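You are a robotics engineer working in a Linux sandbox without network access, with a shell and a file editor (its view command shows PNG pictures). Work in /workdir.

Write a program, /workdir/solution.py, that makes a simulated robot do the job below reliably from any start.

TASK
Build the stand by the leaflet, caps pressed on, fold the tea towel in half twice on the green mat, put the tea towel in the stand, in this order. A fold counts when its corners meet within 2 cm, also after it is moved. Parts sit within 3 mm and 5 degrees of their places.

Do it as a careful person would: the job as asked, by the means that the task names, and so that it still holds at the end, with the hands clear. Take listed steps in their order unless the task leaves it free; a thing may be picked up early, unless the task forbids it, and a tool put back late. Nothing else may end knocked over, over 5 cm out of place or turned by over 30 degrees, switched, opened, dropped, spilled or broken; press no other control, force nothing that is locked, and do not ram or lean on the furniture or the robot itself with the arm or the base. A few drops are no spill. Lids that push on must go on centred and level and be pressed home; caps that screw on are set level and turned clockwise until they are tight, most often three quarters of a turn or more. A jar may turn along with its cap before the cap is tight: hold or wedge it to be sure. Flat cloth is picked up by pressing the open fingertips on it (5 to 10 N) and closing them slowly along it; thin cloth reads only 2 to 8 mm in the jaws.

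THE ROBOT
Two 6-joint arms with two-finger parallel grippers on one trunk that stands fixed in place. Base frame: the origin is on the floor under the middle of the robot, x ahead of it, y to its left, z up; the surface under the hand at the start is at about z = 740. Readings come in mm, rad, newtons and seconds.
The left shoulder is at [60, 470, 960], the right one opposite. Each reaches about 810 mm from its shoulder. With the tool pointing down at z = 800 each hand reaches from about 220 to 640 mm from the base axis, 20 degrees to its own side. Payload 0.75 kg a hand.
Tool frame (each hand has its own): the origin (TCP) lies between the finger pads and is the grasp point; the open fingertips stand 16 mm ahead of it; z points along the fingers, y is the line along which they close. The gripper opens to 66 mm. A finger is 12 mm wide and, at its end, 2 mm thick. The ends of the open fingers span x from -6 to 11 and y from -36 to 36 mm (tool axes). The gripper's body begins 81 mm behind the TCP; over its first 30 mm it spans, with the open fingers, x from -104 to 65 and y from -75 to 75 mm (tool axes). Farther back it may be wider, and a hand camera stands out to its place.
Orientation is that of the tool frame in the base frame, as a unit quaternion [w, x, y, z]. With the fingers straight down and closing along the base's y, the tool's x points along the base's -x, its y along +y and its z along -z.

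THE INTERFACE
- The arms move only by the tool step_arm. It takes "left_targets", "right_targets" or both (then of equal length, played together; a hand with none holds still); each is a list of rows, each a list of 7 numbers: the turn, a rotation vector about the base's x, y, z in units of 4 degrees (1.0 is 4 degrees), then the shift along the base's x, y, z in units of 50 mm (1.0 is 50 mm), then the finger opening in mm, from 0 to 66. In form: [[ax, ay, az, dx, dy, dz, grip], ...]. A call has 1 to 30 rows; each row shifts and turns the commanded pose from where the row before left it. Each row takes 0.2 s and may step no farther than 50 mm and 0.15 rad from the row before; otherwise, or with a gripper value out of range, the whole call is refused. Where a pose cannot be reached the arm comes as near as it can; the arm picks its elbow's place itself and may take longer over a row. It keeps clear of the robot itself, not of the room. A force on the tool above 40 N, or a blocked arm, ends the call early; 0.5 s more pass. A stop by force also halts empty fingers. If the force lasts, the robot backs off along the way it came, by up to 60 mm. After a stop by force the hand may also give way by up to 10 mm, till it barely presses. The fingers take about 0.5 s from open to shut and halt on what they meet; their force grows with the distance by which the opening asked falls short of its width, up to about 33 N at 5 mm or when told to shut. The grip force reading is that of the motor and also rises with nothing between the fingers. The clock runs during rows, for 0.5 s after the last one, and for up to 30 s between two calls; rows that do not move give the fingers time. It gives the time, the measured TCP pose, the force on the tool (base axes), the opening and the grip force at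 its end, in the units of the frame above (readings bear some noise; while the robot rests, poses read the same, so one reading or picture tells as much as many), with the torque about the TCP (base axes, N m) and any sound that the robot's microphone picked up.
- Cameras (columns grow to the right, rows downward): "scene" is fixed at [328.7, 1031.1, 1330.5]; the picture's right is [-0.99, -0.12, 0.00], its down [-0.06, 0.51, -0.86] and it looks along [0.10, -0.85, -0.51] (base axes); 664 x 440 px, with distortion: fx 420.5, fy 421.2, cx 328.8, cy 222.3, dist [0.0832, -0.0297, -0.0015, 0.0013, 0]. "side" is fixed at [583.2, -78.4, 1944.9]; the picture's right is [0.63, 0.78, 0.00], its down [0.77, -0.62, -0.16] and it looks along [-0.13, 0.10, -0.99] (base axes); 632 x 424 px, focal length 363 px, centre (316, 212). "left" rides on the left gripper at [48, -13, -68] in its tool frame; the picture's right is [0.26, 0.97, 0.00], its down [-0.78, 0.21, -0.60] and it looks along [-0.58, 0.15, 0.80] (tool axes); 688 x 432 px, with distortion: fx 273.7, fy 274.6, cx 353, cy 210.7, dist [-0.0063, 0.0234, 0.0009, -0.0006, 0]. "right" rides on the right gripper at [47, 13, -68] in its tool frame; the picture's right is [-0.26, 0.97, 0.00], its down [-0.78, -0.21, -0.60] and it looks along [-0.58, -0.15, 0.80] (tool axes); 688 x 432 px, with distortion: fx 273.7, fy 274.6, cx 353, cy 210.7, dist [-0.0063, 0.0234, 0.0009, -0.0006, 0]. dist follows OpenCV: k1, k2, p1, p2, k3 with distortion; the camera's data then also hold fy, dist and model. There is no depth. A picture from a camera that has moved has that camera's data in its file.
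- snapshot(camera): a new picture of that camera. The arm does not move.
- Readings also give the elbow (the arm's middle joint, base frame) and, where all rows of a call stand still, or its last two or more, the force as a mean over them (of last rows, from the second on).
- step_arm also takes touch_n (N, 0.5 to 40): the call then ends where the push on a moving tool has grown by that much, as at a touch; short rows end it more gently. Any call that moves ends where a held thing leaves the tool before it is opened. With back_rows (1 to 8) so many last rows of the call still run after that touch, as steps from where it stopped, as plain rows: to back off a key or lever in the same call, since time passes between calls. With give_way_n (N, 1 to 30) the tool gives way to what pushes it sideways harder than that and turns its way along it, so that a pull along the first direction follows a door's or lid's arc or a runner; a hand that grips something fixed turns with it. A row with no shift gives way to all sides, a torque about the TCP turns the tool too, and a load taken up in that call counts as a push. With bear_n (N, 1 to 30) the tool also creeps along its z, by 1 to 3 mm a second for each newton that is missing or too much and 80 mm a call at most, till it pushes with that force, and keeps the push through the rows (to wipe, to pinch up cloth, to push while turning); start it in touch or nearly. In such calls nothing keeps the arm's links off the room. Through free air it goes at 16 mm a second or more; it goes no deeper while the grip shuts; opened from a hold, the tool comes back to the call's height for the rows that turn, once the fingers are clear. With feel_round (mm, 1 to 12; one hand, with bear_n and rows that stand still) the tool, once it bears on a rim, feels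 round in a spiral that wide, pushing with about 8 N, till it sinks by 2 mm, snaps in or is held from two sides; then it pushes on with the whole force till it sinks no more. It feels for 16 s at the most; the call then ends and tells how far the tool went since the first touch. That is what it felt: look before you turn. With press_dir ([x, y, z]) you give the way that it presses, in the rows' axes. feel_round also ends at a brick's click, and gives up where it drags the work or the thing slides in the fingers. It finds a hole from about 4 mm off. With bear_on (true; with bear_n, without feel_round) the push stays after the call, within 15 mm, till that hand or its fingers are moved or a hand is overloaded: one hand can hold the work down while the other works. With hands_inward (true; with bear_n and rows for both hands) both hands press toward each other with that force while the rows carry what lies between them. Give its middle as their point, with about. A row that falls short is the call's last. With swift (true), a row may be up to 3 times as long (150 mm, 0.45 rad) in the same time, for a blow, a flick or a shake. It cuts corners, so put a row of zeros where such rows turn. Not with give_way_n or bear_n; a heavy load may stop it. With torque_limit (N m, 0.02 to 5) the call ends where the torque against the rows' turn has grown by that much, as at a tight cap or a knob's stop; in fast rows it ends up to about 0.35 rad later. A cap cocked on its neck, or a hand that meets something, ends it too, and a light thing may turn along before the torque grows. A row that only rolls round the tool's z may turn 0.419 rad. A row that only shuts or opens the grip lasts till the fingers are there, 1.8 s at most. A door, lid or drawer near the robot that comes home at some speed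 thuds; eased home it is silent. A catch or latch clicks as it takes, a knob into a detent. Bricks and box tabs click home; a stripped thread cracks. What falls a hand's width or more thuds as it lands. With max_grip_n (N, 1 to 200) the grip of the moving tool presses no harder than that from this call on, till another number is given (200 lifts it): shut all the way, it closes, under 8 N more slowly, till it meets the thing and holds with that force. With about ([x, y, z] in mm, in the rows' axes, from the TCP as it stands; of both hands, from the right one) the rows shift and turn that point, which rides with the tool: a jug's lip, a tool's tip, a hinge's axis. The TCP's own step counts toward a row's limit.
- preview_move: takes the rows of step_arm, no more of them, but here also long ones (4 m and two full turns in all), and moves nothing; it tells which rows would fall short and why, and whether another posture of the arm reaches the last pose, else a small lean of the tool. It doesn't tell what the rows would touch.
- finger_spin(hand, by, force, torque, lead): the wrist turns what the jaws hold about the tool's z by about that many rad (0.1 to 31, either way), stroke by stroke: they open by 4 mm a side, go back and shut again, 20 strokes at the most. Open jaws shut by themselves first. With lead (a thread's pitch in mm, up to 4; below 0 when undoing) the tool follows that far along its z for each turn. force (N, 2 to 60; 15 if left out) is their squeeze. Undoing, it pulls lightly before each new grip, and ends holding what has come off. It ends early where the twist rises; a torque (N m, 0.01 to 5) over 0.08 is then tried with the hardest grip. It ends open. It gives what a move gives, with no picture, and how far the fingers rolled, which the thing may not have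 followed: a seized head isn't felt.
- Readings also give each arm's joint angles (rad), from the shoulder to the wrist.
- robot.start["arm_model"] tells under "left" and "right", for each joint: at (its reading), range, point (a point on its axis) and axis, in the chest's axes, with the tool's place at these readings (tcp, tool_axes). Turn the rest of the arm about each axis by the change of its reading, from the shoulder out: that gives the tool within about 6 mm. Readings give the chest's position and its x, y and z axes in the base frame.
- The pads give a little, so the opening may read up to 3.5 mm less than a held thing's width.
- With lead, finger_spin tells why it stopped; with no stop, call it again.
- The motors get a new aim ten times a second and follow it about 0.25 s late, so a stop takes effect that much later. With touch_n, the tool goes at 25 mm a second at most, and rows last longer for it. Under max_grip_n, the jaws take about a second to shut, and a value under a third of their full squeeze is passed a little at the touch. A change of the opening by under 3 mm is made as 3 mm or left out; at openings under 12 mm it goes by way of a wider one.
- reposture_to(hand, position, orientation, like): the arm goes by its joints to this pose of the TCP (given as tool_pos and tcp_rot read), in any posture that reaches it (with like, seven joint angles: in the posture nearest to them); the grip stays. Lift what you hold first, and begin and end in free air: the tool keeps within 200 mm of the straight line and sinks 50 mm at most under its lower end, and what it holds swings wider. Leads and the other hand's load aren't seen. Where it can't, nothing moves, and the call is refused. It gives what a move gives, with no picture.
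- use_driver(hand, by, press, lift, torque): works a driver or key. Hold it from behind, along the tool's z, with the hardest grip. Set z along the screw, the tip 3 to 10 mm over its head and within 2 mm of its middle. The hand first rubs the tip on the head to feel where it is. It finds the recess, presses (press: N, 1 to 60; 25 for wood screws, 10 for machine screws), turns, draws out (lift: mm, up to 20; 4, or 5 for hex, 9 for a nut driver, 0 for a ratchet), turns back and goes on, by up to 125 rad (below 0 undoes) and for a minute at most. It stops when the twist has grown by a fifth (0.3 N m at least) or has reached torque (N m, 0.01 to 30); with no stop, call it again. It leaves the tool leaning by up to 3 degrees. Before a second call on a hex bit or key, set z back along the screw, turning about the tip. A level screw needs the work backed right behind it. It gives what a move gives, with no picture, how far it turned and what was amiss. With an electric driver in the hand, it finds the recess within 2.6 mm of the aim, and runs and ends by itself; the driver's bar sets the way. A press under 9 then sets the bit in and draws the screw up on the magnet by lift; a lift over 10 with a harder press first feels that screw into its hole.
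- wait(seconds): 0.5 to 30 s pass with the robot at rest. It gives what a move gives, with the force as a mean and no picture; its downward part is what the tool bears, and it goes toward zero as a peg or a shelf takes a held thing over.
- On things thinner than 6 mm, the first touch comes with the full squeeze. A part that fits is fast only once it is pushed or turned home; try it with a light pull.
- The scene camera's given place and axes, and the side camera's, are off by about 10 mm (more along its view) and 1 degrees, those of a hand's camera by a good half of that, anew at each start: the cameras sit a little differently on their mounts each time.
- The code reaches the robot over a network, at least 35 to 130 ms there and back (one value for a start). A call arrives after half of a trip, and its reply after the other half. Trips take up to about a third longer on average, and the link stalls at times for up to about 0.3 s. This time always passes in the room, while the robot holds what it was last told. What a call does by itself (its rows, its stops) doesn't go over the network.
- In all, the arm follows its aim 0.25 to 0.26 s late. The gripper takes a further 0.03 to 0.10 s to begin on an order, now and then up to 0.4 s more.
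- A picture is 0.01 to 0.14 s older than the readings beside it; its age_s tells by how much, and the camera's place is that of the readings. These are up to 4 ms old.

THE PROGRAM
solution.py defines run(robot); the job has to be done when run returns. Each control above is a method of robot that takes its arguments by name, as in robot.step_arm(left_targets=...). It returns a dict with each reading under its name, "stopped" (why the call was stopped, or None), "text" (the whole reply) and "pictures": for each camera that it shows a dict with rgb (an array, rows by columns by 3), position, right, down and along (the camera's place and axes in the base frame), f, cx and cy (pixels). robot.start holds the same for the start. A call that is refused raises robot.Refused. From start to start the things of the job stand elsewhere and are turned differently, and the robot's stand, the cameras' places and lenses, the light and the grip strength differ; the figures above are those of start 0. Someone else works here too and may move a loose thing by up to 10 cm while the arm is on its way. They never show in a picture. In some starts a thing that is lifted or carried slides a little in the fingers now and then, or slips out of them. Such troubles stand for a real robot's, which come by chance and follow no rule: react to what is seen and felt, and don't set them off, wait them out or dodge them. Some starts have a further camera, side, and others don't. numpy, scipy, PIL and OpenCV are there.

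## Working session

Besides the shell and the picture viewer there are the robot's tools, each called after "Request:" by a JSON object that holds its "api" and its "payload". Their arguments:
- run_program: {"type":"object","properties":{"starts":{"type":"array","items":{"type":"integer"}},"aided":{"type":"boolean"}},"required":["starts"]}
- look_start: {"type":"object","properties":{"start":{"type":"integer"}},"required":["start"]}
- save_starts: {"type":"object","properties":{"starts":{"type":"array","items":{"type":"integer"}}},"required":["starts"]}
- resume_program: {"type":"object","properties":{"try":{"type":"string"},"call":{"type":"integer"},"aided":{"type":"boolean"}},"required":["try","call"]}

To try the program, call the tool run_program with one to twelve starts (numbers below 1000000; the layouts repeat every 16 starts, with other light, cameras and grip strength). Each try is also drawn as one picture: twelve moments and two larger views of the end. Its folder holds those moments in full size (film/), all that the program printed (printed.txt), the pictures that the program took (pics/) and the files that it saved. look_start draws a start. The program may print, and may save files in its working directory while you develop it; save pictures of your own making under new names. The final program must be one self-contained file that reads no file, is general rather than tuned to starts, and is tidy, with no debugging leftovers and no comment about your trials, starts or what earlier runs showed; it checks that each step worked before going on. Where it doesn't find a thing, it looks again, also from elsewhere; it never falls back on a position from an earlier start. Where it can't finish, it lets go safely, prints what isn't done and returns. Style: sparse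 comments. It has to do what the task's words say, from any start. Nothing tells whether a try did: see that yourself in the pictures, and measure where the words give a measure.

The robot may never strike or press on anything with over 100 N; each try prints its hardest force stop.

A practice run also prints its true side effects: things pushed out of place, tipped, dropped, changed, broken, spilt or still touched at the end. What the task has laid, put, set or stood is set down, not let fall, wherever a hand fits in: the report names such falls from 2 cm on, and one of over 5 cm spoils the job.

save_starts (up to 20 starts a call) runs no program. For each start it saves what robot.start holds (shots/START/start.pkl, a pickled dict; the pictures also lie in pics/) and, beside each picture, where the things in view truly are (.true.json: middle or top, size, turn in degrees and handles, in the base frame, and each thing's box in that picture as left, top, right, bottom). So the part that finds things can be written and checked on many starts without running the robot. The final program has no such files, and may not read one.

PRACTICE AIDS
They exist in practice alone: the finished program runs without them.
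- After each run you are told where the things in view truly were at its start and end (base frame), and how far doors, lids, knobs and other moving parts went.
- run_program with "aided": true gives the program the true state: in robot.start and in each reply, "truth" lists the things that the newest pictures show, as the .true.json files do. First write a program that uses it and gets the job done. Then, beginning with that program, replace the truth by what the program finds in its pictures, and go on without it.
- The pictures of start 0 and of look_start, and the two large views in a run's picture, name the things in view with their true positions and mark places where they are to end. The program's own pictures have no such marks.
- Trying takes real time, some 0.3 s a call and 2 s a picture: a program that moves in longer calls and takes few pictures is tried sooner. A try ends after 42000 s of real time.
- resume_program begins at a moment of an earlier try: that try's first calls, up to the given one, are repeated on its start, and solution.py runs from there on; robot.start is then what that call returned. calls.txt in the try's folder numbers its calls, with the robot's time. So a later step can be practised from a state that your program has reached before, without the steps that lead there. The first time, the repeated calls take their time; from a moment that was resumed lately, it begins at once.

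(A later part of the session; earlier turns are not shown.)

Request:
{"api": "run_program", "payload": {"starts": [16,17,18,20,23,24,25,26,29,31], "aided": true}}

```text
start 16: the program ran to its end; ended at 475 s after 316 calls; force stops 0; side effects: none; picture: runs/119_start16/film.png
truly, at the start (base frame, mm): stand middle [499.0, -344.0, 779.0], turned -98.0 degrees; long slat middle [328.0, 432.0, 754.0], turned -87.0 degrees; long slat middle [371.0, 435.0, 754.0], turned -87.0 degrees; long slat middle [414.0, 437.0, 754.0], turned -87.0 degrees; long slat middle [457.0, 440.0, 754.0], turned -87.0 degrees; short slat middle [497.0, 482.0, 754.0], turned -87.0 degrees; short slat middle [540.0, 484.0, 754.0], turned -87.0 degrees; short slat middle [583.0, 486.0, 754.0], turned -87.0 degrees; short slat middle [628.0, 520.0, 754.0], turned 86.0 degrees; price board middle [499.0, -344.0, 778.0], turned -98.0 degrees; dowel cap middle [514.0, 295.0, 758.0], turned -160.0 degrees; dowel cap middle [628.0, 310.0, 758.0], turned -46.0 degrees; tea towel middle [433.0, 32.0, 741.0], its own corners [[327.0, 261.0, 741.0], [262.0, -134.0, 733.0], [532.0, -190.0, 741.0], [599.0, 205.0, 741.0]], 100% lying open; green mat top [485.0, 30.0, 740.0], turned -90.0 degrees; stand top [499.0, -344.0, 752.0], turned -98.0 degrees
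truly, at the end (base frame, mm): stand middle [499.0, -344.0, 779.0], turned -98.0 degrees; long slat middle [328.0, 432.0, 754.0], turned -87.0 degrees; long slat middle [371.0, 435.0, 754.0], turned -87.0 degrees; long slat middle [414.0, 437.0, 754.0], turned -87.0 degrees; long slat middle [457.0, 440.0, 754.0], turned -87.0 degrees; short slat middle [497.0, 482.0, 754.0], turned -87.0 degrees; short slat middle [540.0, 484.0, 754.0], turned -87.0 degrees; short slat middle [583.0, 486.0, 754.0], turned -87.0 degrees; short slat middle [628.0, 520.0, 754.0], turned 86.0 degrees; price board middle [499.0, -344.0, 778.0], turned -98.0 degrees; dowel cap middle [514.0, 295.0, 758.0], turned -160.0 degrees; dowel cap middle [628.0, 310.0, 758.0], turned -46.0 degrees; tea towel middle [400.0, 33.0, 745.0], its own corners [[459.0, 129.0, 741.0], [459.0, 130.0, 749.0], [454.0, 136.0, 741.0], [454.0, 124.0, 743.0]], 26% lying open; green mat top [485.0, 30.0, 740.0], turned -90.0 degrees; stand top [499.0, -344.0, 752.0], turned -98.0 degrees; slat board middle [478.0, 441.0, 744.0], turned -87.0 degrees

start 17: the program ran to its end; ended at 305 s after 183 calls; force stops 0; side effects: none; picture: runs/119_start17/film.png
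truly, at the start (base frame, mm): stand middle [416.0, -447.0, 779.0], turned -88.0 degrees; long slat middle [296.0, 313.0, 755.0], turned -88.0 degrees; long slat middle [339.0, 314.0, 755.0], turned -88.0 degrees; long slat middle [381.0, 316.0, 755.0], turned -88.0 degrees; long slat middle [424.0, 317.0, 755.0], turned -88.0 degrees; short slat middle [466.0, 358.0, 755.0], turned -88.0 degrees; short slat middle [746.0, 321.0, 745.0], turned 77.0 degrees; short slat middle [554.0, 219.0, 755.0], turned -89.0 degrees; short slat middle [638.0, 433.0, 745.0], turned -80.0 degrees; price board middle [416.0, -447.0, 778.0], turned -88.0 degrees; dowel cap middle [470.0, 206.0, 759.0], turned -132.0 degrees; dowel cap middle [596.0, 245.0, 759.0], turned -10.0 degrees; tea towel middle [420.0, -58.0, 741.0], its own corners [[224.0, 101.0, 741.0], [339.0, -283.0, 741.0], [607.0, -213.0, 741.0], [492.0, 171.0, 740.0]], 100% lying open; green mat top [435.0, -70.0, 740.0], turned -90.0 degrees; stand top [416.0, -447.0, 752.0], turned -88.0 degrees; slat board middle [446.0, 317.0, 745.0], turned -88.0 degrees
truly, at the end (base frame, mm): stand middle [416.0, -447.0, 779.0], turned -88.0 degrees; long slat middle [296.0, 313.0, 755.0], turned -88.0 degrees; long slat middle [339.0, 314.0, 755.0], turned -88.0 degrees; long slat middle [381.0, 316.0, 755.0], turned -88.0 degrees; long slat middle [424.0, 317.0, 755.0], turned -88.0 degrees; short slat middle [466.0, 358.0, 755.0], turned -88.0 degrees; short slat middle [746.0, 321.0, 745.0], turned 77.0 degrees; short slat middle [554.0, 219.0, 755.0], turned -89.0 degrees; short slat middle [638.0, 433.0, 745.0], turned -80.0 degrees; price board middle [416.0, -447.0, 778.0], turned -88.0 degrees; dowel cap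 middle [470.0, 206.0, 759.0], turned -132.0 degrees; dowel cap middle [596.0, 245.0, 759.0], turned -10.0 degrees; tea towel middle [406.0, -46.0, 742.0], its own corners [[321.0, 154.0, 754.0], [274.0, -240.0, 741.0], [545.0, -221.0, 741.0], [492.0, 171.0, 740.0]], 84% lying open; green mat top [435.0, -70.0, 740.0], turned -90.0 degrees; stand top [416.0, -447.0, 752.0], turned -88.0 degrees; slat board middle [446.0, 317.0, 745.0], turned -88.0 degrees

start 18: the program ran to its end; ended at 281 s after 168 calls; force stops 0; side effects: tea towel is still touched; picture: runs/119_start18/film.png
truly, at the start (base frame, mm): stand middle [503.0, -452.0, 779.0], turned -92.0 degrees; long slat middle [317.0, 219.0, 754.0], turned 80.0 degrees; long slat middle [376.0, 346.0, 754.0], turned -91.0 degrees; long slat middle [419.0, 346.0, 754.0], turned -91.0 degrees; long slat middle [462.0, 345.0, 754.0], turned -91.0 degrees; short slat middle [505.0, 384.0, 754.0], turned -91.0 degrees; short slat middle [548.0, 384.0, 754.0], turned -91.0 degrees; short slat middle [628.0, 419.0, 754.0], turned -96.0 degrees; short slat middle [716.0, 313.0, 745.0], turned 92.0 degrees; price board middle [503.0, -452.0, 778.0], turned -92.0 degrees; dowel cap middle [547.0, 194.0, 758.0], turned 164.0 degrees; dowel cap middle [609.0, 207.0, 758.0], turned 115.0 degrees; tea towel middle [490.0, -91.0, 741.0], its own corners [[287.0, 60.0, 741.0], [418.0, -320.0, 741.0], [683.0, -240.0, 745.0], [553.0, 140.0, 741.0]], 100% lying open; green mat top [485.0, -70.0, 740.0], turned -90.0 degrees; stand top [503.0, -452.0, 752.0], turned -92.0 degrees; slat board middle [483.0, 345.0, 744.0], turned -91.0 degrees
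truly, at the end (base frame, mm): stand middle [503.0, -452.0, 779.0], turned -92.0 degrees; long slat middle [317.0, 219.0, 754.0], turned 80.0 degrees; long slat middle [376.0, 346.0, 754.0], turned -91.0 degrees; long slat middle [419.0, 346.0, 754.0], turned -91.0 degrees; long slat middle [462.0, 345.0, 754.0], turned -91.0 degrees; short slat middle [505.0, 384.0, 754.0], turned -91.0 degrees; short slat middle [548.0, 384.0, 754.0], turned -91.0 degrees; short slat middle [628.0, 419.0, 754.0], turned -96.0 degrees; short slat middle [716.0, 313.0, 745.0], turned 92.0 degrees; price board middle [503.0, -452.0, 778.0], turned -92.0 degrees; dowel cap middle [547.0, 194.0, 758.0], turned 164.0 degrees; dowel cap middle [609.0, 207.0, 758.0], turned 115.0 degrees; tea towel middle [461.0, -54.0, 742.0], its own corners [[323.0, 147.0, 741.0], [339.0, -254.0, 741.0], [611.0, -221.0, 745.0], [583.0, 101.0, 741.0]], 93% lying open; green mat top [485.0, -70.0, 740.0], turned -90.0 degrees; stand top [503.0, -452.0, 752.0], turned -92.0 degrees; stand leaflet middle [726.0, -75.0, 873.0], turned -103.0 degrees

start 20: the program ran to its end; ended at 395 s after 249 calls; force stops 0; side effects: none; picture: runs/119_start20/film.png
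truly, at the start (base frame, mm): stand middle [430.0, -313.0, 779.0], turned -94.0 degrees; long slat middle [283.0, 462.0, 754.0], turned -87.0 degrees; long slat middle [326.0, 464.0, 754.0], turned -87.0 degrees; long slat middle [368.0, 467.0, 754.0], turned -87.0 degrees; long slat middle [411.0, 469.0, 754.0], turned -87.0 degrees; short slat middle [452.0, 511.0, 754.0], turned -87.0 degrees; short slat middle [494.0, 514.0, 754.0], turned -87.0 degrees; short slat middle [537.0, 516.0, 754.0], turned -87.0 degrees; short slat middle [580.0, 518.0, 754.0], turned -87.0 degrees; price board middle [430.0, -313.0, 778.0], turned -94.0 degrees; dowel cap middle [518.0, 356.0, 758.0], turned 86.0 degrees; dowel cap middle [741.0, 383.0, 749.0], turned -113.0 degrees; tea towel middle [420.0, 69.0, 741.0], its own corners [[259.0, 263.0, 741.0], [296.0, -135.0, 741.0], [572.0, -121.0, 741.0], [535.0, 279.0, 741.0]], 100% lying open; green mat top [435.0, 30.0, 740.0], turned -90.0 degrees; stand top [430.0, -313.0, 752.0], turned -94.0 degrees; slat board middle [433.0, 470.0, 744.0], turned -87.0 degrees
truly, at the end (base frame, mm): stand middle [430.0, -313.0, 779.0], turned -94.0 degrees; long slat middle [283.0, 462.0, 754.0], turned -87.0 degrees; long slat middle [326.0, 464.0, 754.0], turned -87.0 degrees; long slat middle [368.0, 467.0, 754.0], turned -87.0 degrees; long slat middle [411.0, 469.0, 754.0], turned -87.0 degrees; short slat middle [452.0, 511.0, 754.0], turned -87.0 degrees; short slat middle [494.0, 514.0, 754.0], turned -87.0 degrees; short slat middle [537.0, 516.0, 754.0], turned -87.0 degrees; short slat middle [580.0, 518.0, 754.0], turned -87.0 degrees; price board middle [430.0, -313.0, 778.0], turned -94.0 degrees; dowel cap middle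 [518.0, 356.0, 758.0], turned 86.0 degrees; dowel cap middle [741.0, 383.0, 749.0], turned -113.0 degrees; tea towel middle [369.0, 44.0, 744.0], its own corners [[445.0, 138.0, 741.0], [431.0, 131.0, 749.0], [441.0, 135.0, 748.0], [435.0, 133.0, 743.0]], 27% lying open; green mat top [435.0, 30.0, 740.0], turned -90.0 degrees; stand top [430.0, -313.0, 752.0], turned -94.0 degrees; slat board middle [433.0, 470.0, 744.0], turned -87.0 degrees

start 23: the program ran to its end; ended at 434 s after 280 calls; force stops 0; side effects: none; picture: runs/119_start23/film.png
truly, at the start (base frame, mm): stand middle [449.0, -460.0, 779.0], turned -70.0 degrees; long slat middle [282.0, 308.0, 754.0], turned -89.0 degrees; long slat middle [325.0, 309.0, 754.0], turned -89.0 degrees; long slat middle [368.0, 309.0, 754.0], turned -89.0 degrees; long slat middle [411.0, 310.0, 754.0], turned -89.0 degrees; short slat middle [453.0, 350.0, 754.0], turned -89.0 degrees; short slat middle [496.0, 351.0, 754.0], turned -89.0 degrees; short slat middle [539.0, 351.0, 754.0], turned -89.0 degrees; short slat middle [745.0, 324.0, 745.0], turned -96.0 degrees; price board middle [449.0, -460.0, 778.0], turned -70.0 degrees; dowel cap middle [508.0, 181.0, 758.0], turned -2.0 degrees; dowel cap middle [688.0, 157.0, 749.0], turned 123.0 degrees; tea towel middle [411.0, -118.0, 741.0], its own corners [[320.0, 117.0, 741.0], [229.0, -273.0, 741.0], [496.0, -346.0, 741.0], [588.0, 44.0, 741.0]], 100% lying open; green mat top [435.0, -120.0, 740.0], turned -90.0 degrees; stand top [449.0, -460.0, 752.0], turned -70.0 degrees; slat board middle [432.0, 310.0, 744.0], turned -89.0 degrees
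truly, at the end (base frame, mm): stand middle [449.0, -460.0, 779.0], turned -70.0 degrees; long slat middle [282.0, 308.0, 754.0], turned -89.0 degrees; long slat middle [325.0, 309.0, 754.0], turned -89.0 degrees; long slat middle [368.0, 309.0, 754.0], turned -89.0 degrees; long slat middle [411.0, 310.0, 754.0], turned -89.0 degrees; short slat middle [453.0, 350.0, 754.0], turned -89.0 degrees; short slat middle [496.0, 351.0, 754.0], turned -89.0 degrees; short slat middle [539.0, 351.0, 754.0], turned -89.0 degrees; short slat middle [745.0, 324.0, 745.0], turned -96.0 degrees; price board middle [449.0, -460.0, 778.0], turned -70.0 degrees; dowel cap middle [508.0, 181.0, 758.0], turned -2.0 degrees; dowel cap middle [688.0, 157.0, 749.0], turned 123.0 degrees; tea towel middle [359.0, -81.0, 745.0], its own corners [[427.0, 12.0, 741.0], [429.0, 6.0, 752.0], [425.0, 10.0, 745.0], [428.0, 7.0, 743.0]], 26% lying open; green mat top [435.0, -120.0, 740.0], turned -90.0 degrees; stand top [449.0, -460.0, 752.0], turned -70.0 degrees; slat board middle [432.0, 310.0, 744.0], turned -89.0 degrees

start 24: the program ran to its end; ended at 476 s after 308 calls; force stops 0; side effects: none; picture: runs/119_start24/film.png
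truly, at the start (base frame, mm): stand middle [429.0, -386.0, 779.0], turned -69.0 degrees; long slat middle [285.0, 395.0, 754.0], turned -90.0 degrees; long slat middle [328.0, 395.0, 754.0], turned -90.0 degrees; long slat middle [731.0, 381.0, 745.0], turned 57.0 degrees; long slat middle [413.0, 395.0, 754.0], turned -90.0 degrees; short slat middle [456.0, 435.0, 754.0], turned -90.0 degrees; short slat middle [500.0, 463.0, 754.0], turned -95.0 degrees; short slat middle [542.0, 435.0, 754.0], turned -90.0 degrees; short slat middle [584.0, 435.0, 754.0], turned -90.0 degrees; price board middle [429.0, -386.0, 778.0], turned -69.0 degrees; dowel cap middle [480.0, 270.0, 758.0], turned -90.0 degrees; dowel cap middle [523.0, 274.0, 758.0], turned 10.0 degrees; tea towel middle [408.0, -51.0, 741.0], its own corners [[208.0, 103.0, 737.0], [332.0, -278.0, 741.0], [599.0, -202.0, 741.0], [474.0, 179.0, 741.0]], 100% lying open; green mat top [435.0, -20.0, 740.0], turned -90.0 degrees; stand top [429.0, -386.0, 752.0], turned -69.0 degrees; slat board middle [435.0, 395.0, 744.0], turned -90.0 degrees
truly, at the end (base frame, mm): stand middle [429.0, -386.0, 779.0], turned -69.0 degrees; long slat middle [285.0, 395.0, 754.0], turned -90.0 degrees; long slat middle [328.0, 395.0, 754.0], turned -90.0 degrees; long slat middle [731.0, 381.0, 745.0], turned 57.0 degrees; long slat middle [413.0, 395.0, 754.0], turned -90.0 degrees; short slat middle [456.0, 435.0, 754.0], turned -90.0 degrees; short slat middle [500.0, 463.0, 754.0], turned -95.0 degrees; short slat middle [542.0, 435.0, 754.0], turned -90.0 degrees; short slat middle [584.0, 435.0, 754.0], turned -90.0 degrees; price board middle [429.0, -386.0, 778.0], turned -69.0 degrees; dowel cap middle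 [480.0, 270.0, 758.0], turned -90.0 degrees; dowel cap middle [523.0, 274.0, 758.0], turned 10.0 degrees; tea towel middle [370.0, -18.0, 745.0], its own corners [[445.0, 73.0, 741.0], [446.0, 65.0, 749.0], [445.0, 72.0, 744.0], [438.0, 67.0, 743.0]], 27% lying open; green mat top [435.0, -20.0, 740.0], turned -90.0 degrees; stand top [429.0, -386.0, 752.0], turned -69.0 degrees; slat board middle [435.0, 395.0, 744.0], turned -90.0 degrees

start 25: the program ran to its end; ended at 429 s after 289 calls; force stops 0; side effects: none; picture: runs/119_start25/film.png
truly, at the start (base frame, mm): stand middle [501.0, -383.0, 779.0], turned -77.0 degrees; long slat middle [338.0, 394.0, 754.0], turned -93.0 degrees; long slat middle [381.0, 392.0, 754.0], turned -93.0 degrees; long slat middle [423.0, 390.0, 754.0], turned -93.0 degrees; long slat middle [466.0, 388.0, 754.0], turned -93.0 degrees; short slat middle [511.0, 426.0, 754.0], turned -93.0 degrees; short slat middle [754.0, 363.0, 745.0], turned 103.0 degrees; short slat middle [596.0, 421.0, 754.0], turned -93.0 degrees; short slat middle [639.0, 419.0, 754.0], turned -93.0 degrees; price board middle [501.0, -383.0, 778.0], turned -77.0 degrees; dowel cap middle [548.0, 357.0, 758.0], turned 177.0 degrees; dowel cap middle [642.0, 241.0, 758.0], turned -170.0 degrees; tea towel middle [525.0, -4.0, 741.0], its own corners [[364.0, 190.0, 741.0], [401.0, -208.0, 741.0], [677.0, -194.0, 741.0], [640.0, 206.0, 741.0]], 100% lying open; green mat top [485.0, -20.0, 740.0], turned -90.0 degrees; stand top [501.0, -383.0, 752.0], turned -77.0 degrees; slat board middle [488.0, 387.0, 744.0], turned -93.0 degrees
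truly, at the end (base frame, mm): stand middle [501.0, -383.0, 779.0], turned -77.0 degrees; long slat middle [338.0, 394.0, 754.0], turned -93.0 degrees; long slat middle [381.0, 392.0, 754.0], turned -93.0 degrees; long slat middle [423.0, 390.0, 754.0], turned -93.0 degrees; long slat middle [466.0, 388.0, 754.0], turned -93.0 degrees; short slat middle [511.0, 426.0, 754.0], turned -93.0 degrees; short slat middle [754.0, 363.0, 745.0], turned 103.0 degrees; short slat middle [596.0, 421.0, 754.0], turned -93.0 degrees; short slat middle [639.0, 419.0, 754.0], turned -93.0 degrees; price board middle [501.0, -383.0, 778.0], turned -77.0 degrees; dowel cap middle [548.0, 357.0, 758.0], turned 177.0 degrees; dowel cap middle [642.0, 241.0, 758.0], turned -170.0 degrees; tea towel middle [420.0, 2.0, 745.0], its own corners [[493.0, 92.0, 741.0], [483.0, 87.0, 756.0], [487.0, 96.0, 748.0], [491.0, 87.0, 743.0]], 27% lying open; green mat top [485.0, -20.0, 740.0], turned -90.0 degrees; stand top [501.0, -383.0, 752.0], turned -77.0 degrees; slat board middle [488.0, 387.0, 744.0], turned -93.0 degrees

start 26: the program ran to its end; ended at 473 s after 316 calls; force stops 0; side effects: none; picture: runs/119_start26/film.png
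truly, at the start (base frame, mm): stand middle [441.0, -409.0, 779.0], turned -89.0 degrees; long slat middle [285.0, 395.0, 754.0], turned -90.0 degrees; long slat middle [328.0, 395.0, 754.0], turned -90.0 degrees; long slat middle [370.0, 395.0, 754.0], turned -90.0 degrees; long slat middle [413.0, 395.0, 754.0], turned -90.0 degrees; short slat middle [456.0, 435.0, 754.0], turned -90.0 degrees; short slat middle [499.0, 435.0, 754.0], turned -90.0 degrees; short slat middle [630.0, 238.0, 753.0], turned -7.0 degrees; short slat middle [728.0, 476.0, 745.0], turned -80.0 degrees; price board middle [441.0, -409.0, 778.0], turned -89.0 degrees; dowel cap middle [480.0, 270.0, 758.0], turned -90.0 degrees; dowel cap middle [655.0, 334.0, 749.0], turned 128.0 degrees; tea towel middle [415.0, -22.0, 741.0], its own corners [[251.0, 170.0, 741.0], [294.0, -228.0, 741.0], [570.0, -210.0, 741.0], [527.0, 190.0, 741.0]], 100% lying open; green mat top [435.0, -20.0, 740.0], turned -90.0 degrees; stand top [441.0, -409.0, 752.0], turned -89.0 degrees; stand leaflet middle [725.0, -42.0, 873.0], turned -87.0 degrees
truly, at the end (base frame, mm): stand middle [441.0, -409.0, 779.0], turned -89.0 degrees; long slat middle [285.0, 395.0, 754.0], turned -90.0 degrees; long slat middle [328.0, 395.0, 754.0], turned -90.0 degrees; long slat middle [370.0, 395.0, 754.0], turned -90.0 degrees; long slat middle [413.0, 395.0, 754.0], turned -90.0 degrees; short slat middle [456.0, 435.0, 754.0], turned -90.0 degrees; short slat middle [499.0, 435.0, 754.0], turned -90.0 degrees; short slat middle [630.0, 238.0, 753.0], turned -7.0 degrees; short slat middle [728.0, 476.0, 745.0], turned -80.0 degrees; price board middle [441.0, -409.0, 778.0], turned -89.0 degrees; dowel cap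 middle [480.0, 270.0, 758.0], turned -90.0 degrees; dowel cap middle [655.0, 334.0, 749.0], turned 128.0 degrees; tea towel middle [349.0, 0.0, 745.0], its own corners [[414.0, 99.0, 741.0], [411.0, 92.0, 749.0], [407.0, 98.0, 745.0], [410.0, 94.0, 743.0]], 28% lying open; green mat top [435.0, -20.0, 740.0], turned -90.0 degrees; stand top [441.0, -409.0, 752.0], turned -89.0 degrees; slat board middle [435.0, 395.0, 744.0], turned -90.0 degrees

start 29: the program ran to its end; ended at 403 s after 261 calls; force stops 0; side effects: none; picture: runs/119_start29/film.png
truly, at the start (base frame, mm): stand middle [410.0, -343.0, 779.0], turned -89.0 degrees; long slat middle [281.0, 477.0, 754.0], turned -93.0 degrees; long slat middle [324.0, 475.0, 754.0], turned -93.0 degrees; long slat middle [367.0, 472.0, 754.0], turned -93.0 degrees; long slat middle [409.0, 470.0, 754.0], turned -93.0 degrees; short slat middle [746.0, 437.0, 745.0], turned 68.0 degrees; short slat middle [497.0, 506.0, 754.0], turned -93.0 degrees; short slat middle [539.0, 504.0, 754.0], turned -93.0 degrees; short slat middle [582.0, 502.0, 754.0], turned -93.0 degrees; price board middle [410.0, -343.0, 778.0], turned -89.0 degrees; dowel cap middle [452.0, 323.0, 758.0], turned -36.0 degrees; dowel cap middle [568.0, 324.0, 758.0], turned 119.0 degrees; tea towel middle [412.0, -16.0, 741.0], its own corners [[233.0, 162.0, 741.0], [308.0, -231.0, 742.0], [582.0, -190.0, 741.0], [507.0, 205.0, 741.0]], 100% lying open; green mat top [435.0, 30.0, 740.0], turned -90.0 degrees; stand top [410.0, -343.0, 752.0], turned -89.0 degrees
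truly, at the end (base frame, mm): stand middle [410.0, -343.0, 779.0], turned -89.0 degrees; long slat middle [281.0, 477.0, 754.0], turned -93.0 degrees; long slat middle [324.0, 475.0, 754.0], turned -93.0 degrees; long slat middle [367.0, 472.0, 754.0], turned -93.0 degrees; long slat middle [409.0, 470.0, 754.0], turned -93.0 degrees; short slat middle [746.0, 437.0, 745.0], turned 68.0 degrees; short slat middle [497.0, 506.0, 754.0], turned -93.0 degrees; short slat middle [539.0, 504.0, 754.0], turned -93.0 degrees; short slat middle [582.0, 502.0, 754.0], turned -93.0 degrees; price board middle [410.0, -343.0, 778.0], turned -89.0 degrees; dowel cap middle [452.0, 323.0, 758.0], turned -36.0 degrees; dowel cap middle [568.0, 324.0, 758.0], turned 119.0 degrees; tea towel middle [369.0, 16.0, 745.0], its own corners [[445.0, 100.0, 741.0], [447.0, 97.0, 745.0], [442.0, 106.0, 744.0], [438.0, 96.0, 743.0]], 27% lying open; green mat top [435.0, 30.0, 740.0], turned -90.0 degrees; stand top [410.0, -343.0, 752.0], turned -89.0 degrees; slat board middle [431.0, 469.0, 744.0], turned -93.0 degrees

start 31: the program ran to its end; ended at 448 s after 281 calls; force stops 0; side effects: none; picture: runs/119_start31/film.png
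truly, at the start (base frame, mm): stand middle [499.0, -368.0, 779.0], turned -113.0 degrees; long slat middle [344.0, 441.0, 754.0], turned -88.0 degrees; long slat middle [387.0, 443.0, 754.0], turned -88.0 degrees; long slat middle [429.0, 444.0, 754.0], turned -88.0 degrees; long slat middle [472.0, 445.0, 754.0], turned -88.0 degrees; short slat middle [514.0, 486.0, 754.0], turned -88.0 degrees; short slat middle [557.0, 487.0, 754.0], turned -88.0 degrees; short slat middle [604.0, 345.0, 754.0], turned -86.0 degrees; short slat middle [642.0, 490.0, 754.0], turned -88.0 degrees; price board middle [499.0, -368.0, 778.0], turned -113.0 degrees; dowel cap middle [540.0, 296.0, 758.0], turned -163.0 degrees; dowel cap middle [734.0, 379.0, 749.0], turned -129.0 degrees; tea towel middle [481.0, -11.0, 741.0], its own corners [[366.0, 214.0, 741.0], [316.0, -185.0, 741.0], [590.0, -229.0, 741.0], [640.0, 169.0, 741.0]], 100% lying open; green mat top [485.0, 30.0, 740.0], turned -90.0 degrees; stand top [499.0, -368.0, 752.0], turned -113.0 degrees; slat board middle [494.0, 446.0, 744.0], turned -88.0 degrees
truly, at the end (base frame, mm): stand middle [499.0, -368.0, 779.0], turned -113.0 degrees; long slat middle [344.0, 441.0, 754.0], turned -88.0 degrees; long slat middle [387.0, 443.0, 754.0], turned -88.0 degrees; long slat middle [429.0, 444.0, 754.0], turned -88.0 degrees; long slat middle [472.0, 445.0, 754.0], turned -88.0 degrees; short slat middle [514.0, 486.0, 754.0], turned -88.0 degrees; short slat middle [557.0, 487.0, 754.0], turned -88.0 degrees; short slat middle [604.0, 345.0, 754.0], turned -86.0 degrees; short slat middle [642.0, 490.0, 754.0], turned -88.0 degrees; price board middle [499.0, -368.0, 778.0], turned -113.0 degrees; dowel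 cap middle [540.0, 296.0, 758.0], turned -163.0 degrees; dowel cap middle [734.0, 379.0, 749.0], turned -129.0 degrees; tea towel middle [413.0, 28.0, 745.0], its own corners [[482.0, 122.0, 741.0], [478.0, 115.0, 752.0], [483.0, 119.0, 745.0], [477.0, 118.0, 743.0]], 27% lying open; green mat top [485.0, 30.0, 740.0], turned -90.0 degrees; stand top [499.0, -368.0, 752.0], turned -113.0 degrees; slat board middle [494.0, 446.0, 744.0], turned -88.0 degrees
```

```bash
cd /workdir/dev && python3 t60.py laid1,jog2,done,jogged 119; ./lg.sh "OPEN|SCOOP" 119 | cut -c1-110; for s in 17 18; do grep -v "settle\|shot" ../runs/119_start$s/log.txt | tail -32 | cut -c1-200; done
```

```text
119_start16   op 3.2   | laid1 L [-4 -8] R [-3 -2] | jog2 L [ -3 -10] R [2 5] | done x  -2  -3   2 y -12  -2 -20 z   2   4   7 w  21 | jogged x  -5  -5   0 y  -5   7   1 z   2   0   8 w  12
119_start17   op -    
119_start18   op -    
119_start20   op 3.7   | laid1 L [-9 -6] R [3 1] | jog2 L [-8 -6] R [ 7 -1] | done x -10  -4 -14 y  -5  -3  -7 z   2   7   8 w  18 | jogged x -10  -4 -14 y  -5  -3  -7 z   2   7   8 w  18
119_start23   op 3.2   | laid1 L [-2 -6] R [1 0] | jog2 L [ 2 -9] R [ 6 -1] | done x   0  -2   2 y  -9  -5 -21 z   2   5   9 w  23 | jogged x   1  -2   2 y  -5  -2  -6 z   2   4  11 w  13
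119_start24   op 3.4   | laid1 L [-6 -5] R [-1  2] | jog2 L [-7 -7] R [3 0] | done x  -6   0   2 y  -7  -3 -17 z   2   4  10 w  20 | jogged x  -7   0   1 y  -6  -1  -8 z   2   3   8 w  11
119_start25   op 2.9   | laid1 L [-3 -5] R [3 2] | jog2 L [-2 -6] R [ 7 -2] | done x  -3  -4  -7 y  -6   2 -15 z   2   6  15 w  22 | jogged x  -2  -6 -10 y  -5   4  -5 z   2   7  15 w  19
119_start26   op 3.1   | laid1 L [-6 -4] R [1 2] | jog2 L [-4 -7] R [4 2] | done x  -4  -7  -1 y  -9  -5 -22 z   2   5   7 w  23 | jogged x  -4  -7  -3 y  -5  -1  -7 z   2   4   8 w  11
119_start29   op 4.8   | laid1 L [-6 -4] R [2 3] | jog2 L [-7 -5] R [3 0] | done x  -7  -4   1 y  -4   6  -6 z   2   3   4 w  13 | jogged x  -7  -3   2 y  -4   6  -3 z   2   3   4 w  11
119_start31   op 3.5   | laid1 L [-6 -4] R [3 3] | jog2 L [-5 -8] R [5 1] | done x  -5  -1  -4 y  -7  -6 -18 z   2   3   9 w  21 | jogged x  -5   1  -4 y  -4  -3  -7 z   2   4  11 w  14
== 119_start16
SCOOP 6.0 [ 3.2  -3.2  -3.3   1.2  -0.59 -2.12 -1.16]
OPEN 2 [465.4  118.51] 0.9 short 9.5
OPEN 2 [464.85 120.  ] 0.92 short 5.5
OPEN 4 [465.57 123.11] 0.89 short 16.5
OPEN 4 [461.08 133.99] 0.75 short 11.5
   STOP stopped in row 9 (left hand): the held thing left the tool; the commanded pose is now the measured one
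OPEN 4 [462.11 136.71] 0.71 short 5.5
== 119_start17
    raise Trouble('a corner of the towel is not where it was')
<run_path>.Trouble: a corner of the towel is not where it was
== 119_start18
    raise Trouble('a corner of the towel is not where it was')
<run_path>.Trouble: a corner of the towel is not where it was
== 119_start20
SCOOP 6.0 [ 3.7  -3.8  -4.9   1.3  -1.15 -2.04 -2.04]
OPEN 2 [446.73 134.39] 0.91 short 4.5
OPEN 4 [448.48 134.83] 0.94 short 5.5
== 119_start23
SCOOP 6.0 [ 3.2  -2.3  -3.    2.3  -0.72 -2.21 -1.45]
OPEN 2 [425.45  11.64] 0.92 short 8.5
   STOP stopped in row 9 (left hand): the held thing left the tool; the commanded pose is now the measured one
OPEN 2 [423.92  12.05] 0.89 short 5.5
OPEN 4 [424.75  13.18] 0.83 short 16.5
   STOP stopped in row 9 (left hand): the held thing left the tool; the commanded pose is now the measured one
OPEN 4 [427.27  12.84] 0.84 short 3.5
== 119_start24
SCOOP 6.0 [ 3.4  -1.4  -3.3   2.2  -1.41 -2.77 -1.95]
OPEN 2 [457.99  80.99] 0.86 short 5.5
OPEN 4 [459.82  70.52] 0.82 short 14.5
OPEN 4 [460.29  71.04] 0.83 short 6.5
OPEN 4 [460.8   70.55] 0.86 short 5.5
== 119_start25
SCOOP 6.0 [ 2.9  -2.   -4.5   1.3  -1.83 -2.7  -2.12]
OPEN 2 [486.64  81.24] 0.96 short 8.5
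OPEN 2 [487.15  80.75] 0.91 short 4.5
OPEN 4 [491.52  89.5 ] 0.9 short 15.5
   STOP stopped in row 9 (left hand): the held thing left the tool; the commanded pose is now the measured one
OPEN 4 [489.07  91.08] 0.92 short 6.5
OPEN 4 [489.6   91.55] 0.89 short 5.5
== 119_start26
SCOOP 6.0 [ 3.1  -2.4  -3.9   1.   -0.85 -2.27 -1.94]
OPEN 2 [418.5   98.82] 0.9 short 7.5
   STOP stopped in row 9 (left hand): the held thing left the tool; the commanded pose is now the measured one
OPEN 2 [419.01  98.34] 0.91 short 4.5
OPEN 4 [418.41 100.37] 0.93 short 18.5
   STOP stopped in row 9 (left hand): the held thing left the tool; the commanded pose is now the measured one
OPEN 4 [417.78 101.82] 0.93 short 6.5
OPEN 4 [417.23 102.27] 0.91 short 5.5
== 119_start29
SCOOP 6.0 [ 4.8  -3.4  -3.6   5.3   0.89 -1.02  1.38]
OPEN 2 [444.72 101.05] 0.94 short 3.5
OPEN 4 [453.24 114.54] 0.66 short 10.5
OPEN 4 [452.73 110.04] 0.72 short 5.5
== 119_start31
SCOOP 6.0 [ 3.5  -3.6  -4.3   1.4  -0.36 -2.62 -2.2 ]
OPEN 2 [484.75 122.39] 0.92 short 7.5
   STOP stopped in row 9 (left hand): the held thing left the tool; the commanded pose is now the measured one
OPEN 2 [484.28 123.9 ] 0.91 short 5.5
OPEN 4 [483.15 123.84] 0.89 short 15.5
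   STOP stopped in row 9 (left hand): the held thing left the tool; the commanded pose is now the measured one
OPEN 4 [483.65 123.34] 0.92 short 5.5
cal right [-0.76 -0.28  0.56  0.42  1.35 -0.59  3.67 -6.37 -0.79  0.27  0.35  0.04  0.03  0.02  0.    0.05]
cal pairs 5403 misfit 0.27 [640 658 661 640 633 640  39 640 604 640 640 628 598 640 640 594 640 631]
TOWEL [420. -60. 741.] 14.0 0.85 home [454. -61. 741.]
PEEK 61 towel [[224,101,741],[339,-283,741],[607,-213,741],[492,171,740]] gaps [268,70,-1] [268,70,0]
   slide [-10.91   2.71   0.03] [-3.88  3.4  -0.28] 289.39
TOWEL [441. -51. 741.] 6.0 0.6 home [454. -61. 741.]
PEEK 85 towel [[287,135,741],[335,-259,741],[606,-209,741],[492,171,740]] gaps [205,36,-1] [271,50,0]
   slide [-8.86  5.43  0.47] [-2.68  1.72  0.01] 293.77
TOWEL [420. -57. 741.] 12.0 0.54 home [454. -61. 741.]
PEEK 108 towel [[310,143,741],[333,-257,741],[603,-211,741],[492,171,740]] gaps [182,28,-1] [270,46,0]
PEEK 116 room [[310,143,741],[333,-257,741],[603,-211,741],[492,171,740]] gaps [182,28,-1] [270,46,0]
TOWEL [420. -57. 741.] 12.0 0.53 home [390. -61. 741.]
PEEK 131 towel [[310,143,741],[333,-257,741],[603,-211,741],[492,171,740]] gaps [182,28,-1] [270,46,0]
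   slide [-3.64 -1.03  1.25] [ 3.97 -8.84  0.7 ] 297.91
TOWEL [393. -51. 741.] 6.0 0.54 home [390. -61. 741.]
PEEK 155 towel [[312,151,741],[281,-242,741],[553,-223,741],[492,171,740]] gaps [180,20,-1] [272,19,0]
   slide [-9.04  6.56  2.38] [ 1.91 -3.81  0.19] 300.57
TOWEL [426. -60. 741.] -8.0 0.52 home [390. -61. 741.]
PEEK 179 towel [[321,154,754],[274,-240,741],[545,-221,741],[492,171,740]] gaps [171,17,-14] [271,19,0]
CORNER left [562.27 158.55 741.  ] 1.0 0.17
CORNER left [559.87 161.9  741.  ] 4.0 0.18
Traceback (most recent call last):
  File "solution.py", line 2155, in run
    job.fold_lengthwise(); checkpoint(job, 'fold1')
    ~~~~~~~~~~~~~~~~~~~^^
  File "solution.py", line 1782, in fold_lengthwise
    holds = {arm: self.pinch_corner(arm, towel) for arm in self.arms}
                  ~~~~~~~~~~~~~~~~~^^^^^^^^^^^^
  File "solution.py", line 1754, in pinch_corner
    raise Trouble('a corner of the towel is not where it was')
<run_path>.Trouble: a corner of the towel is not where it was

cal left [ -2.44   0.38  -0.59   5.33  -1.7    1.77   3.47  -3.65 -12.22  -0.3   -0.06   0.07  -0.01  -0.     0.15   0.06]
cal right [-2.33 -0.6   0.36  4.79  1.57  0.35 -1.66 -3.45  4.15  0.15 -0.22  0.03  0.   -0.01  0.05 -0.1 ]
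cal pairs 3863 misfit 0.28 [544 541 562 540 539 506   0 517 312 552 502 117 323 538 540  50 560 483]
TOWEL [489. -93. 741.] 16.0 0.78 home [510. -61. 741.]
PEEK 61 towel [[287,60,741],[418,-320,741],[683,-240,745],[553,140,741]] gaps [266,80,0] [265,80,4]
   slide [-14.74  -8.49   2.38] [  6.31 -11.89   1.81] 294.16
TOWEL [513. -75. 741.] 8.0 0.76 home [510. -61. 741.]
PEEK 85 towel [[341,108,741],[407,-286,741],[678,-238,745],[614,141,741]] gaps [273,33,0] [271,48,4]
   slide [-15.53  -7.74   1.57] [  6.33 -10.31   1.76] 293.39
TOWEL [507. -69. 741.] 4.0 0.74 home [510. -61. 741.]
PEEK 108 towel [[343,125,741],[395,-273,741],[667,-233,744],[620,143,741]] gaps [277,18,0] [272,40,3]
PEEK 116 room [[343,125,741],[395,-273,741],[667,-233,744],[620,143,741]] gaps [277,18,0] [272,40,3]
TOWEL [507. -69. 741.] 4.0 0.73 home [446. -61. 741.]
PEEK 131 towel [[343,125,741],[395,-273,741],[667,-233,744],[620,143,741]] gaps [277,18,0] [272,40,3]
   slide [4.82 3.58 0.9 ] [ 4.38 -4.2   1.39] 297.78
TOWEL [456. -60. 741.] 0.0 0.71 home [446. -61. 741.]
PEEK 155 towel [[301,138,741],[338,-259,741],[611,-221,745],[578,145,741]] gaps [277,7,0] [273,38,4]
CORNER left [581.96 142.33 741.  ] 9.0 0.91
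PINCH left 40.0 2.7 [-6.2  6.9  9.1] [7.1  5.02 8.39]
CORNER right [ 608.88 -221.99  741.  ] 12.0 0.18
CORNER right [ 651.88 -321.07  741.  ] -4.5 0.19
Traceback (most recent call last):
  File "solution.py", line 2155, in run
    job.fold_lengthwise(); checkpoint(job, 'fold1')
    ~~~~~~~~~~~~~~~~~~~^^
  File "solution.py", line 1782, in fold_lengthwise
    holds = {arm: self.pinch_corner(arm, towel) for arm in self.arms}
                  ~~~~~~~~~~~~~~~~~^^^^^^^^^^^^
  File "solution.py", line 1754, in pinch_corner
    raise Trouble('a corner of the towel is not where it was')
<run_path>.Trouble: a corner of the towel is not where it was
```

```bash
cd /workdir/dev && cat t53.py; cat > t68.py <<'E'
from lib import *
import os
ims=[];lab=[]
for a in sys.argv[1:]:
    r,tag,k=a.split(':')
    S=[s for s in shots(r,tag,tint=False) if s.tag==tag]
    for i in k.split(','):
        ims.append(S[int(i)].rgb); lab.append(f'{r} {tag} {i}')
grid(ims,cols=int(os.environ.get('COLS',2)),labels=lab,scale=float(os.environ.get('S',0.8)))
E
python3 t68.py 119_start17:towel:1 119_start17:corner:0 119_start18:towel:5 119_start18:corner:1
```

```text
from lib import *
# last hand shot with each tag: tags RUN...   (env BOX=x0,y0,x1,y1 COLS)
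import os
tags=sys.argv[1].split(','); ims=[];lab=[]
x0,y0,x1,y1=eval(os.environ.get('BOX','170,0,545,200')); k=375/(x1-x0)
for r in sys.argv[2:]:
    S=shots(r,tint=False)
    for t in tags:
        Q=[s for s in S if s.tag==t]
        for s in (Q if os.environ.get('ALL') else Q[-1:]):
            ims.append(cv2.resize(s.rgb[y0:y1,x0:x1],None,fx=k,fy=k,interpolation=cv2.INTER_CUBIC)); lab.append(r[4:].replace('start','')+' '+t)
grid(ims,cols=int(os.environ.get('COLS',4)),labels=lab)
```

View /workdir/view/a.png

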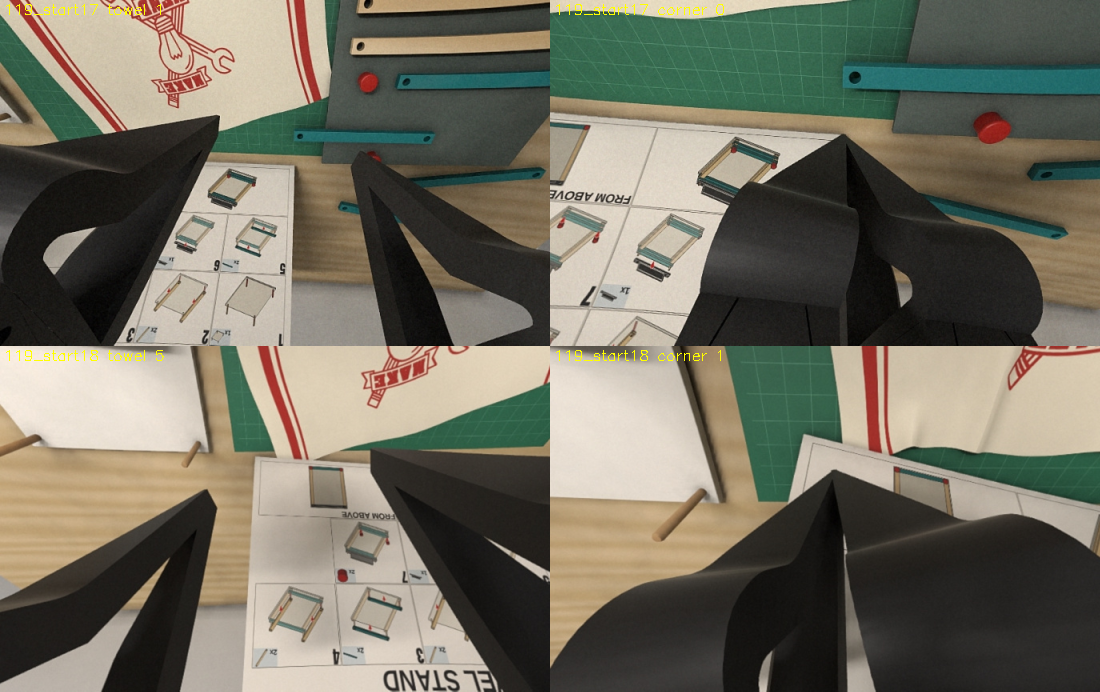

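```bash
cd /workdir/runs && for d in $(ls -d *_start* | awk -F'start' '{split($2,a,"_"); if (a[1]%16==1 || a[1]%16==2) print}'); do if grep -q "^TOWEL" $d/log.txt 2>/dev/null; then echo "== $d"; grep -E "^TOWEL|PEEK [0-9]+ (towel|room)|   slide" $d/log.txt | cut -c1-120 | head -14; fi; done; cd ../dev; python3 - <<'E'
from lib import *
for s in range(16):
    T=truth_things(s)
    l=[t for t in T if 'leaflet' in t['name']]; w=[t for t in T if 'towel' in t['name']][0]; b=[t for t in T if t['name']=='slat board']
    print(s,[(t.get('centre'),t.get('size'),t.get('yaw')) for t in l[:1]+b[:1]],w['own_corners'])
E
```

```text
== 045_start2
TOWEL [489. -93. 741.] 16.0 0.77 home [406. -42. 741.]
PEEK 71 towel [[287,60,741],[418,-320,741],[683,-240,745],[553,140,741]] gaps [266,80,0] [265,80,4]
TOWEL [411. -42. 741.] 4.0 0.88 home [406. -42. 741.]
PEEK 95 towel [[262,150,710],[292,-247,741],[564,-228,741],[520,171,741]] gaps [258,21,31] [272,19,0]
== 084_start2
TOWEL [489. -93. 741.] 16.0 0.77 home [442. -57. 741.]
PEEK 61 towel [[287,60,741],[418,-320,741],[683,-240,745],[553,140,741]] gaps [266,80,0] [265,80,4]
   slide [-5.18 -4.48  0.74] [ 3.57 -7.9   0.59] 293.56
TOWEL [441. -63. 741.] 4.0 0.82 home [442. -57. 741.]
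PEEK 85 towel [[281,125,741],[324,-269,741],[591,-242,741],[556,145,741]] gaps [275,20,0] [267,27,0]
   slide [-5.41 -7.77  4.67] [ -2.16 -14.13   1.21] 292.18
== 095_start18
TOWEL [489. -96. 741.] 16.0 0.78 home [442. -61. 741.]
PEEK 61 towel [[287,60,741],[418,-320,741],[683,-240,745],[553,140,741]] gaps [266,80,0] [265,80,4]
   slide [-5.46 -3.67  0.96] [ 4.16 -8.45  0.67] 294.94
TOWEL [444. -66. 741.] 2.0 0.81 home [442. -61. 741.]
PEEK 85 towel [[282,123,741],[328,-270,741],[593,-244,741],[558,144,741]] gaps [276,21,0] [265,26,0]
== 095_start34
TOWEL [489. -93. 741.] 16.0 0.79 home [442. -57. 741.]
PEEK 61 towel [[287,60,741],[418,-320,741],[683,-240,745],[553,140,741]] gaps [266,80,0] [265,80,4]
   slide [-5.41 -3.87  0.98] [ 4.74 -8.51  0.61] 294.82
TOWEL [441. -63. 741.] 4.0 0.82 home [442. -57. 741.]
PEEK 85 towel [[280,125,741],[326,-269,741],[592,-244,741],[556,146,741]] gaps [276,21,0] [266,25,0]
== 095_start50
TOWEL [489. -93. 741.] 16.0 0.79 home [442. -57. 741.]
PEEK 61 towel [[287,60,741],[418,-320,741],[683,-239,745],[553,140,741]] gaps [266,80,0] [265,81,4]
   slide [-5.99 -4.17  0.24] [ 4.08 -8.95  0.16] 294.95
TOWEL [444. -63. 741.] 2.0 0.79 home [442. -57. 741.]
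PEEK 85 towel [[281,122,741],[329,-269,741],[594,-241,741],[556,147,741]] gaps [275,25,0] [265,28,0]
== 105_start114
TOWEL [492. -93. 741.] 16.0 0.76 home [442. -57. 741.]
PEEK 61 towel [[287,60,741],[418,-320,741],[683,-239,745],[553,140,741]] gaps [266,80,0] [265,81,4]
   slide [-5.86 -2.75  0.21] [ 5.46 -7.47  0.61] 294.93
TOWEL [435. -63. 741.] 4.0 0.72 home [442. -57. 741.]
PEEK 85 towel [[281,124,741],[323,-268,741],[588,-243,741],[556,145,741]] gaps [275,21,0] [265,25,0]
   slide [-13.72  -0.28   0.28] [ 0.9  -4.58  0.51] 294.67
TOWEL [438. -63. 741.] 2.0 0.77 home [442. -57. 741.]
PEEK 108 towel [[286,130,741],[320,-266,741],[587,-245,741],[560,144,741]] gaps [274,14,0] [267,21,0]
== 105_start130
TOWEL [492. -93. 741.] 16.0 0.76 home [442. -57. 741.]
PEEK 61 towel [[287,60,741],[418,-320,741],[683,-240,745],[553,140,741]] gaps [266,80,0] [265,80,4]
   slide [-4.36 -3.19  0.34] [ 4.56 -8.42  0.97] 295.36
TOWEL [441. -63. 741.] 2.0 0.82 home [442. -57. 741.]
PEEK 85 towel [[279,126,741],[323,-267,741],[588,-245,741],[555,145,741]] gaps [276,19,0] [265,22,0]
== 105_start98
TOWEL [489. -93. 741.] 16.0 0.77 home [446. -57. 741.]
PEEK 61 towel [[287,60,741],[418,-320,741],[683,-240,745],[553,140,741]] gaps [266,80,0] [265,80,4]
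   slide [-6.31 -4.87  1.16] [ 6.78 -8.66  1.1 ] 294.08
TOWEL [450. -63. 741.] 4.0 0.73 home [446. -57. 741.]
PEEK 85 towel [[285,121,741],[342,-271,741],[615,-222,744],[560,146,741]] gaps [275,25,0] [273,49,3]
== 119_start17
TOWEL [420. -60. 741.] 14.0 0.85 home [454. -61. 741.]
PEEK 61 towel [[224,101,741],[339,-283,741],[607,-213,741],[492,171,740]] gaps [268,70,-1] [268,70,0]
   slide [-10.91   2.71   0.03] [-3.88  3.4  -0.28] 289.39
TOWEL [441. -51. 741.] 6.0 0.6 home [454. -61. 741.]
PEEK 85 towel [[287,135,741],[335,-259,741],[606,-209,741],[492,171,740]] gaps [205,36,-1] [271,50,0]
   slide [-8.86  5.43  0.47] [-2.68  1.72  0.01] 293.77
TOWEL [420. -57. 741.] 12.0 0.54 home [454. -61. 741.]
PEEK 108 towel [[310,143,741],[333,-257,741],[603,-211,741],[492,171,740]] gaps [182,28,-1] [270,46,0]
PEEK 116 room [[310,143,741],[333,-257,741],[603,-211,741],[492,171,740]] gaps [182,28,-1] [270,46,0]
TOWEL [420. -57. 741.] 12.0 0.53 home [390. -61. 741.]
PEEK 131 towel [[310,143,741],[333,-257,741],[603,-211,741],[492,171,740]] gaps [182,28,-1] [270,46,0]
   slide [-3.64 -1.03  1.25] [ 3.97 -8.84  0.7 ] 297.91
TOWEL [393. -51. 741.] 6.0 0.54 home [390. -61. 741.]
PEEK 155 towel [[312,151,741],[281,-242,741],[553,-223,741],[492,171,740]] gaps [180,20,-1] [272,19,0]
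== 119_start18
TOWEL [489. -93. 741.] 16.0 0.78 home [510. -61. 741.]
PEEK 61 towel [[287,60,741],[418,-320,741],[683,-240,745],[553,140,741]] gaps [266,80,0] [265,80,4]
   slide [-14.74  -8.49   2.38] [  6.31 -11.89   1.81] 294.16
TOWEL [513. -75. 741.] 8.0 0.76 home [510. -61. 741.]
PEEK 85 towel [[341,108,741],[407,-286,741],[678,-238,745],[614,141,741]] gaps [273,33,0] [271,48,4]
   slide [-15.53  -7.74   1.57] [  6.33 -10.31   1.76] 293.39
TOWEL [507. -69. 741.] 4.0 0.74 home [510. -61. 741.]
PEEK 108 towel [[343,125,741],[395,-273,741],[667,-233,744],[620,143,741]] gaps [277,18,0] [272,40,3]
PEEK 116 room [[343,125,741],[395,-273,741],[667,-233,744],[620,143,741]] gaps [277,18,0] [272,40,3]
TOWEL [507. -69. 741.] 4.0 0.73 home [446. -61. 741.]
PEEK 131 towel [[343,125,741],[395,-273,741],[667,-233,744],[620,143,741]] gaps [277,18,0] [272,40,3]
   slide [4.82 3.58 0.9 ] [ 4.38 -4.2   1.39] 297.78
TOWEL [456. -60. 741.] 0.0 0.71 home [446. -61. 741.]
PEEK 155 towel [[301,138,741],[338,-259,741],[611,-221,745],[578,145,741]] gaps [277,7,0] [273,38,4]
0 [] [[327.0, 261.0, 741.0], [262.0, -134.0, 733.0], [532.0, -190.0, 741.0], [599.0, 205.0, 741.0]]
1 [] [[224.0, 101.0, 741.0], [339.0, -283.0, 741.0], [607.0, -213.0, 741.0], [492.0, 171.0, 740.0]]
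2 [([483.0, 345.0, 744.0], [320.0, 330.0, 9.0], -91.0)] [[287.0, 60.0, 741.0], [418.0, -320.0, 741.0], [683.0, -240.0, 745.0], [553.0, 140.0, 741.0]]
3 [([435.0, 445.0, 744.0], [320.0, 330.0, 9.0], -90.0)] [[295.0, 304.0, 760.0], [210.0, -77.0, 705.0], [453.0, -162.0, 741.0], [559.0, 224.0, 741.0]]
4 [([433.0, 470.0, 744.0], [320.0, 330.0, 9.0], -87.0)] [[259.0, 263.0, 741.0], [296.0, -135.0, 741.0], [572.0, -121.0, 741.0], [535.0, 279.0, 741.0]]
5 [([488.0, 317.0, 744.0], [320.0, 330.0, 9.0], -89.0)] [[371.0, 160.0, 753.0], [257.0, -220.0, 727.0], [515.0, -311.0, 741.0], [633.0, 72.0, 741.0]]
6 [] [[247.0, 251.0, 741.0], [213.0, -147.0, 708.0], [467.0, -194.0, 741.0], [520.0, 204.0, 741.0]]
7 [([432.0, 310.0, 744.0], [320.0, 330.0, 9.0], -89.0)] [[320.0, 117.0, 741.0], [229.0, -273.0, 741.0], [496.0, -346.0, 741.0], [588.0, 44.0, 741.0]]
8 [([435.0, 395.0, 744.0], [320.0, 330.0, 9.0], -90.0)] [[208.0, 103.0, 737.0], [332.0, -279.0, 741.0], [599.0, -202.0, 741.0], [474.0, 179.0, 741.0]]
9 [([488.0, 387.0, 744.0], [320.0, 330.0, 9.0], -93.0)] [[364.0, 190.0, 741.0], [401.0, -208.0, 741.0], [677.0, -194.0, 741.0], [640.0, 206.0, 741.0]]
10 [([435.0, 395.0, 744.0], [320.0, 330.0, 9.0], -90.0)] [[251.0, 170.0, 741.0], [294.0, -228.0, 741.0], [570.0, -210.0, 741.0], [528.0, 189.0, 741.0]]
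11 [([454.0, 459.0, 744.0], [320.0, 330.0, 9.0], -80.0)] [[274.0, 176.0, 741.0], [357.0, -210.0, 762.0], [629.0, -169.0, 741.0], [547.0, 223.0, 741.0]]
12 [([497.0, 363.0, 744.0], [320.0, 330.0, 9.0], -82.0)] [[408.0, 201.0, 757.0], [288.0, -178.0, 741.0], [550.0, -270.0, 741.0], [668.0, 111.0, 741.0]]
13 [([431.0, 469.0, 744.0], [320.0, 330.0, 9.0], -93.0)] [[233.0, 162.0, 741.0], [308.0, -231.0, 742.0], [582.0, -190.0, 741.0], [507.0, 205.0, 741.0]]
14 [([458.0, 407.0, 744.0], [320.0, 330.0, 9.0], -90.0)] [[313.0, 266.0, 750.0], [246.0, -128.0, 741.0], [517.0, -184.0, 741.0], [583.0, 211.0, 741.0]]
15 [] [[366.0, 214.0, 741.0], [316.0, -185.0, 741.0], [590.0, -229.0, 741.0], [640.0, 169.0, 741.0]]
```

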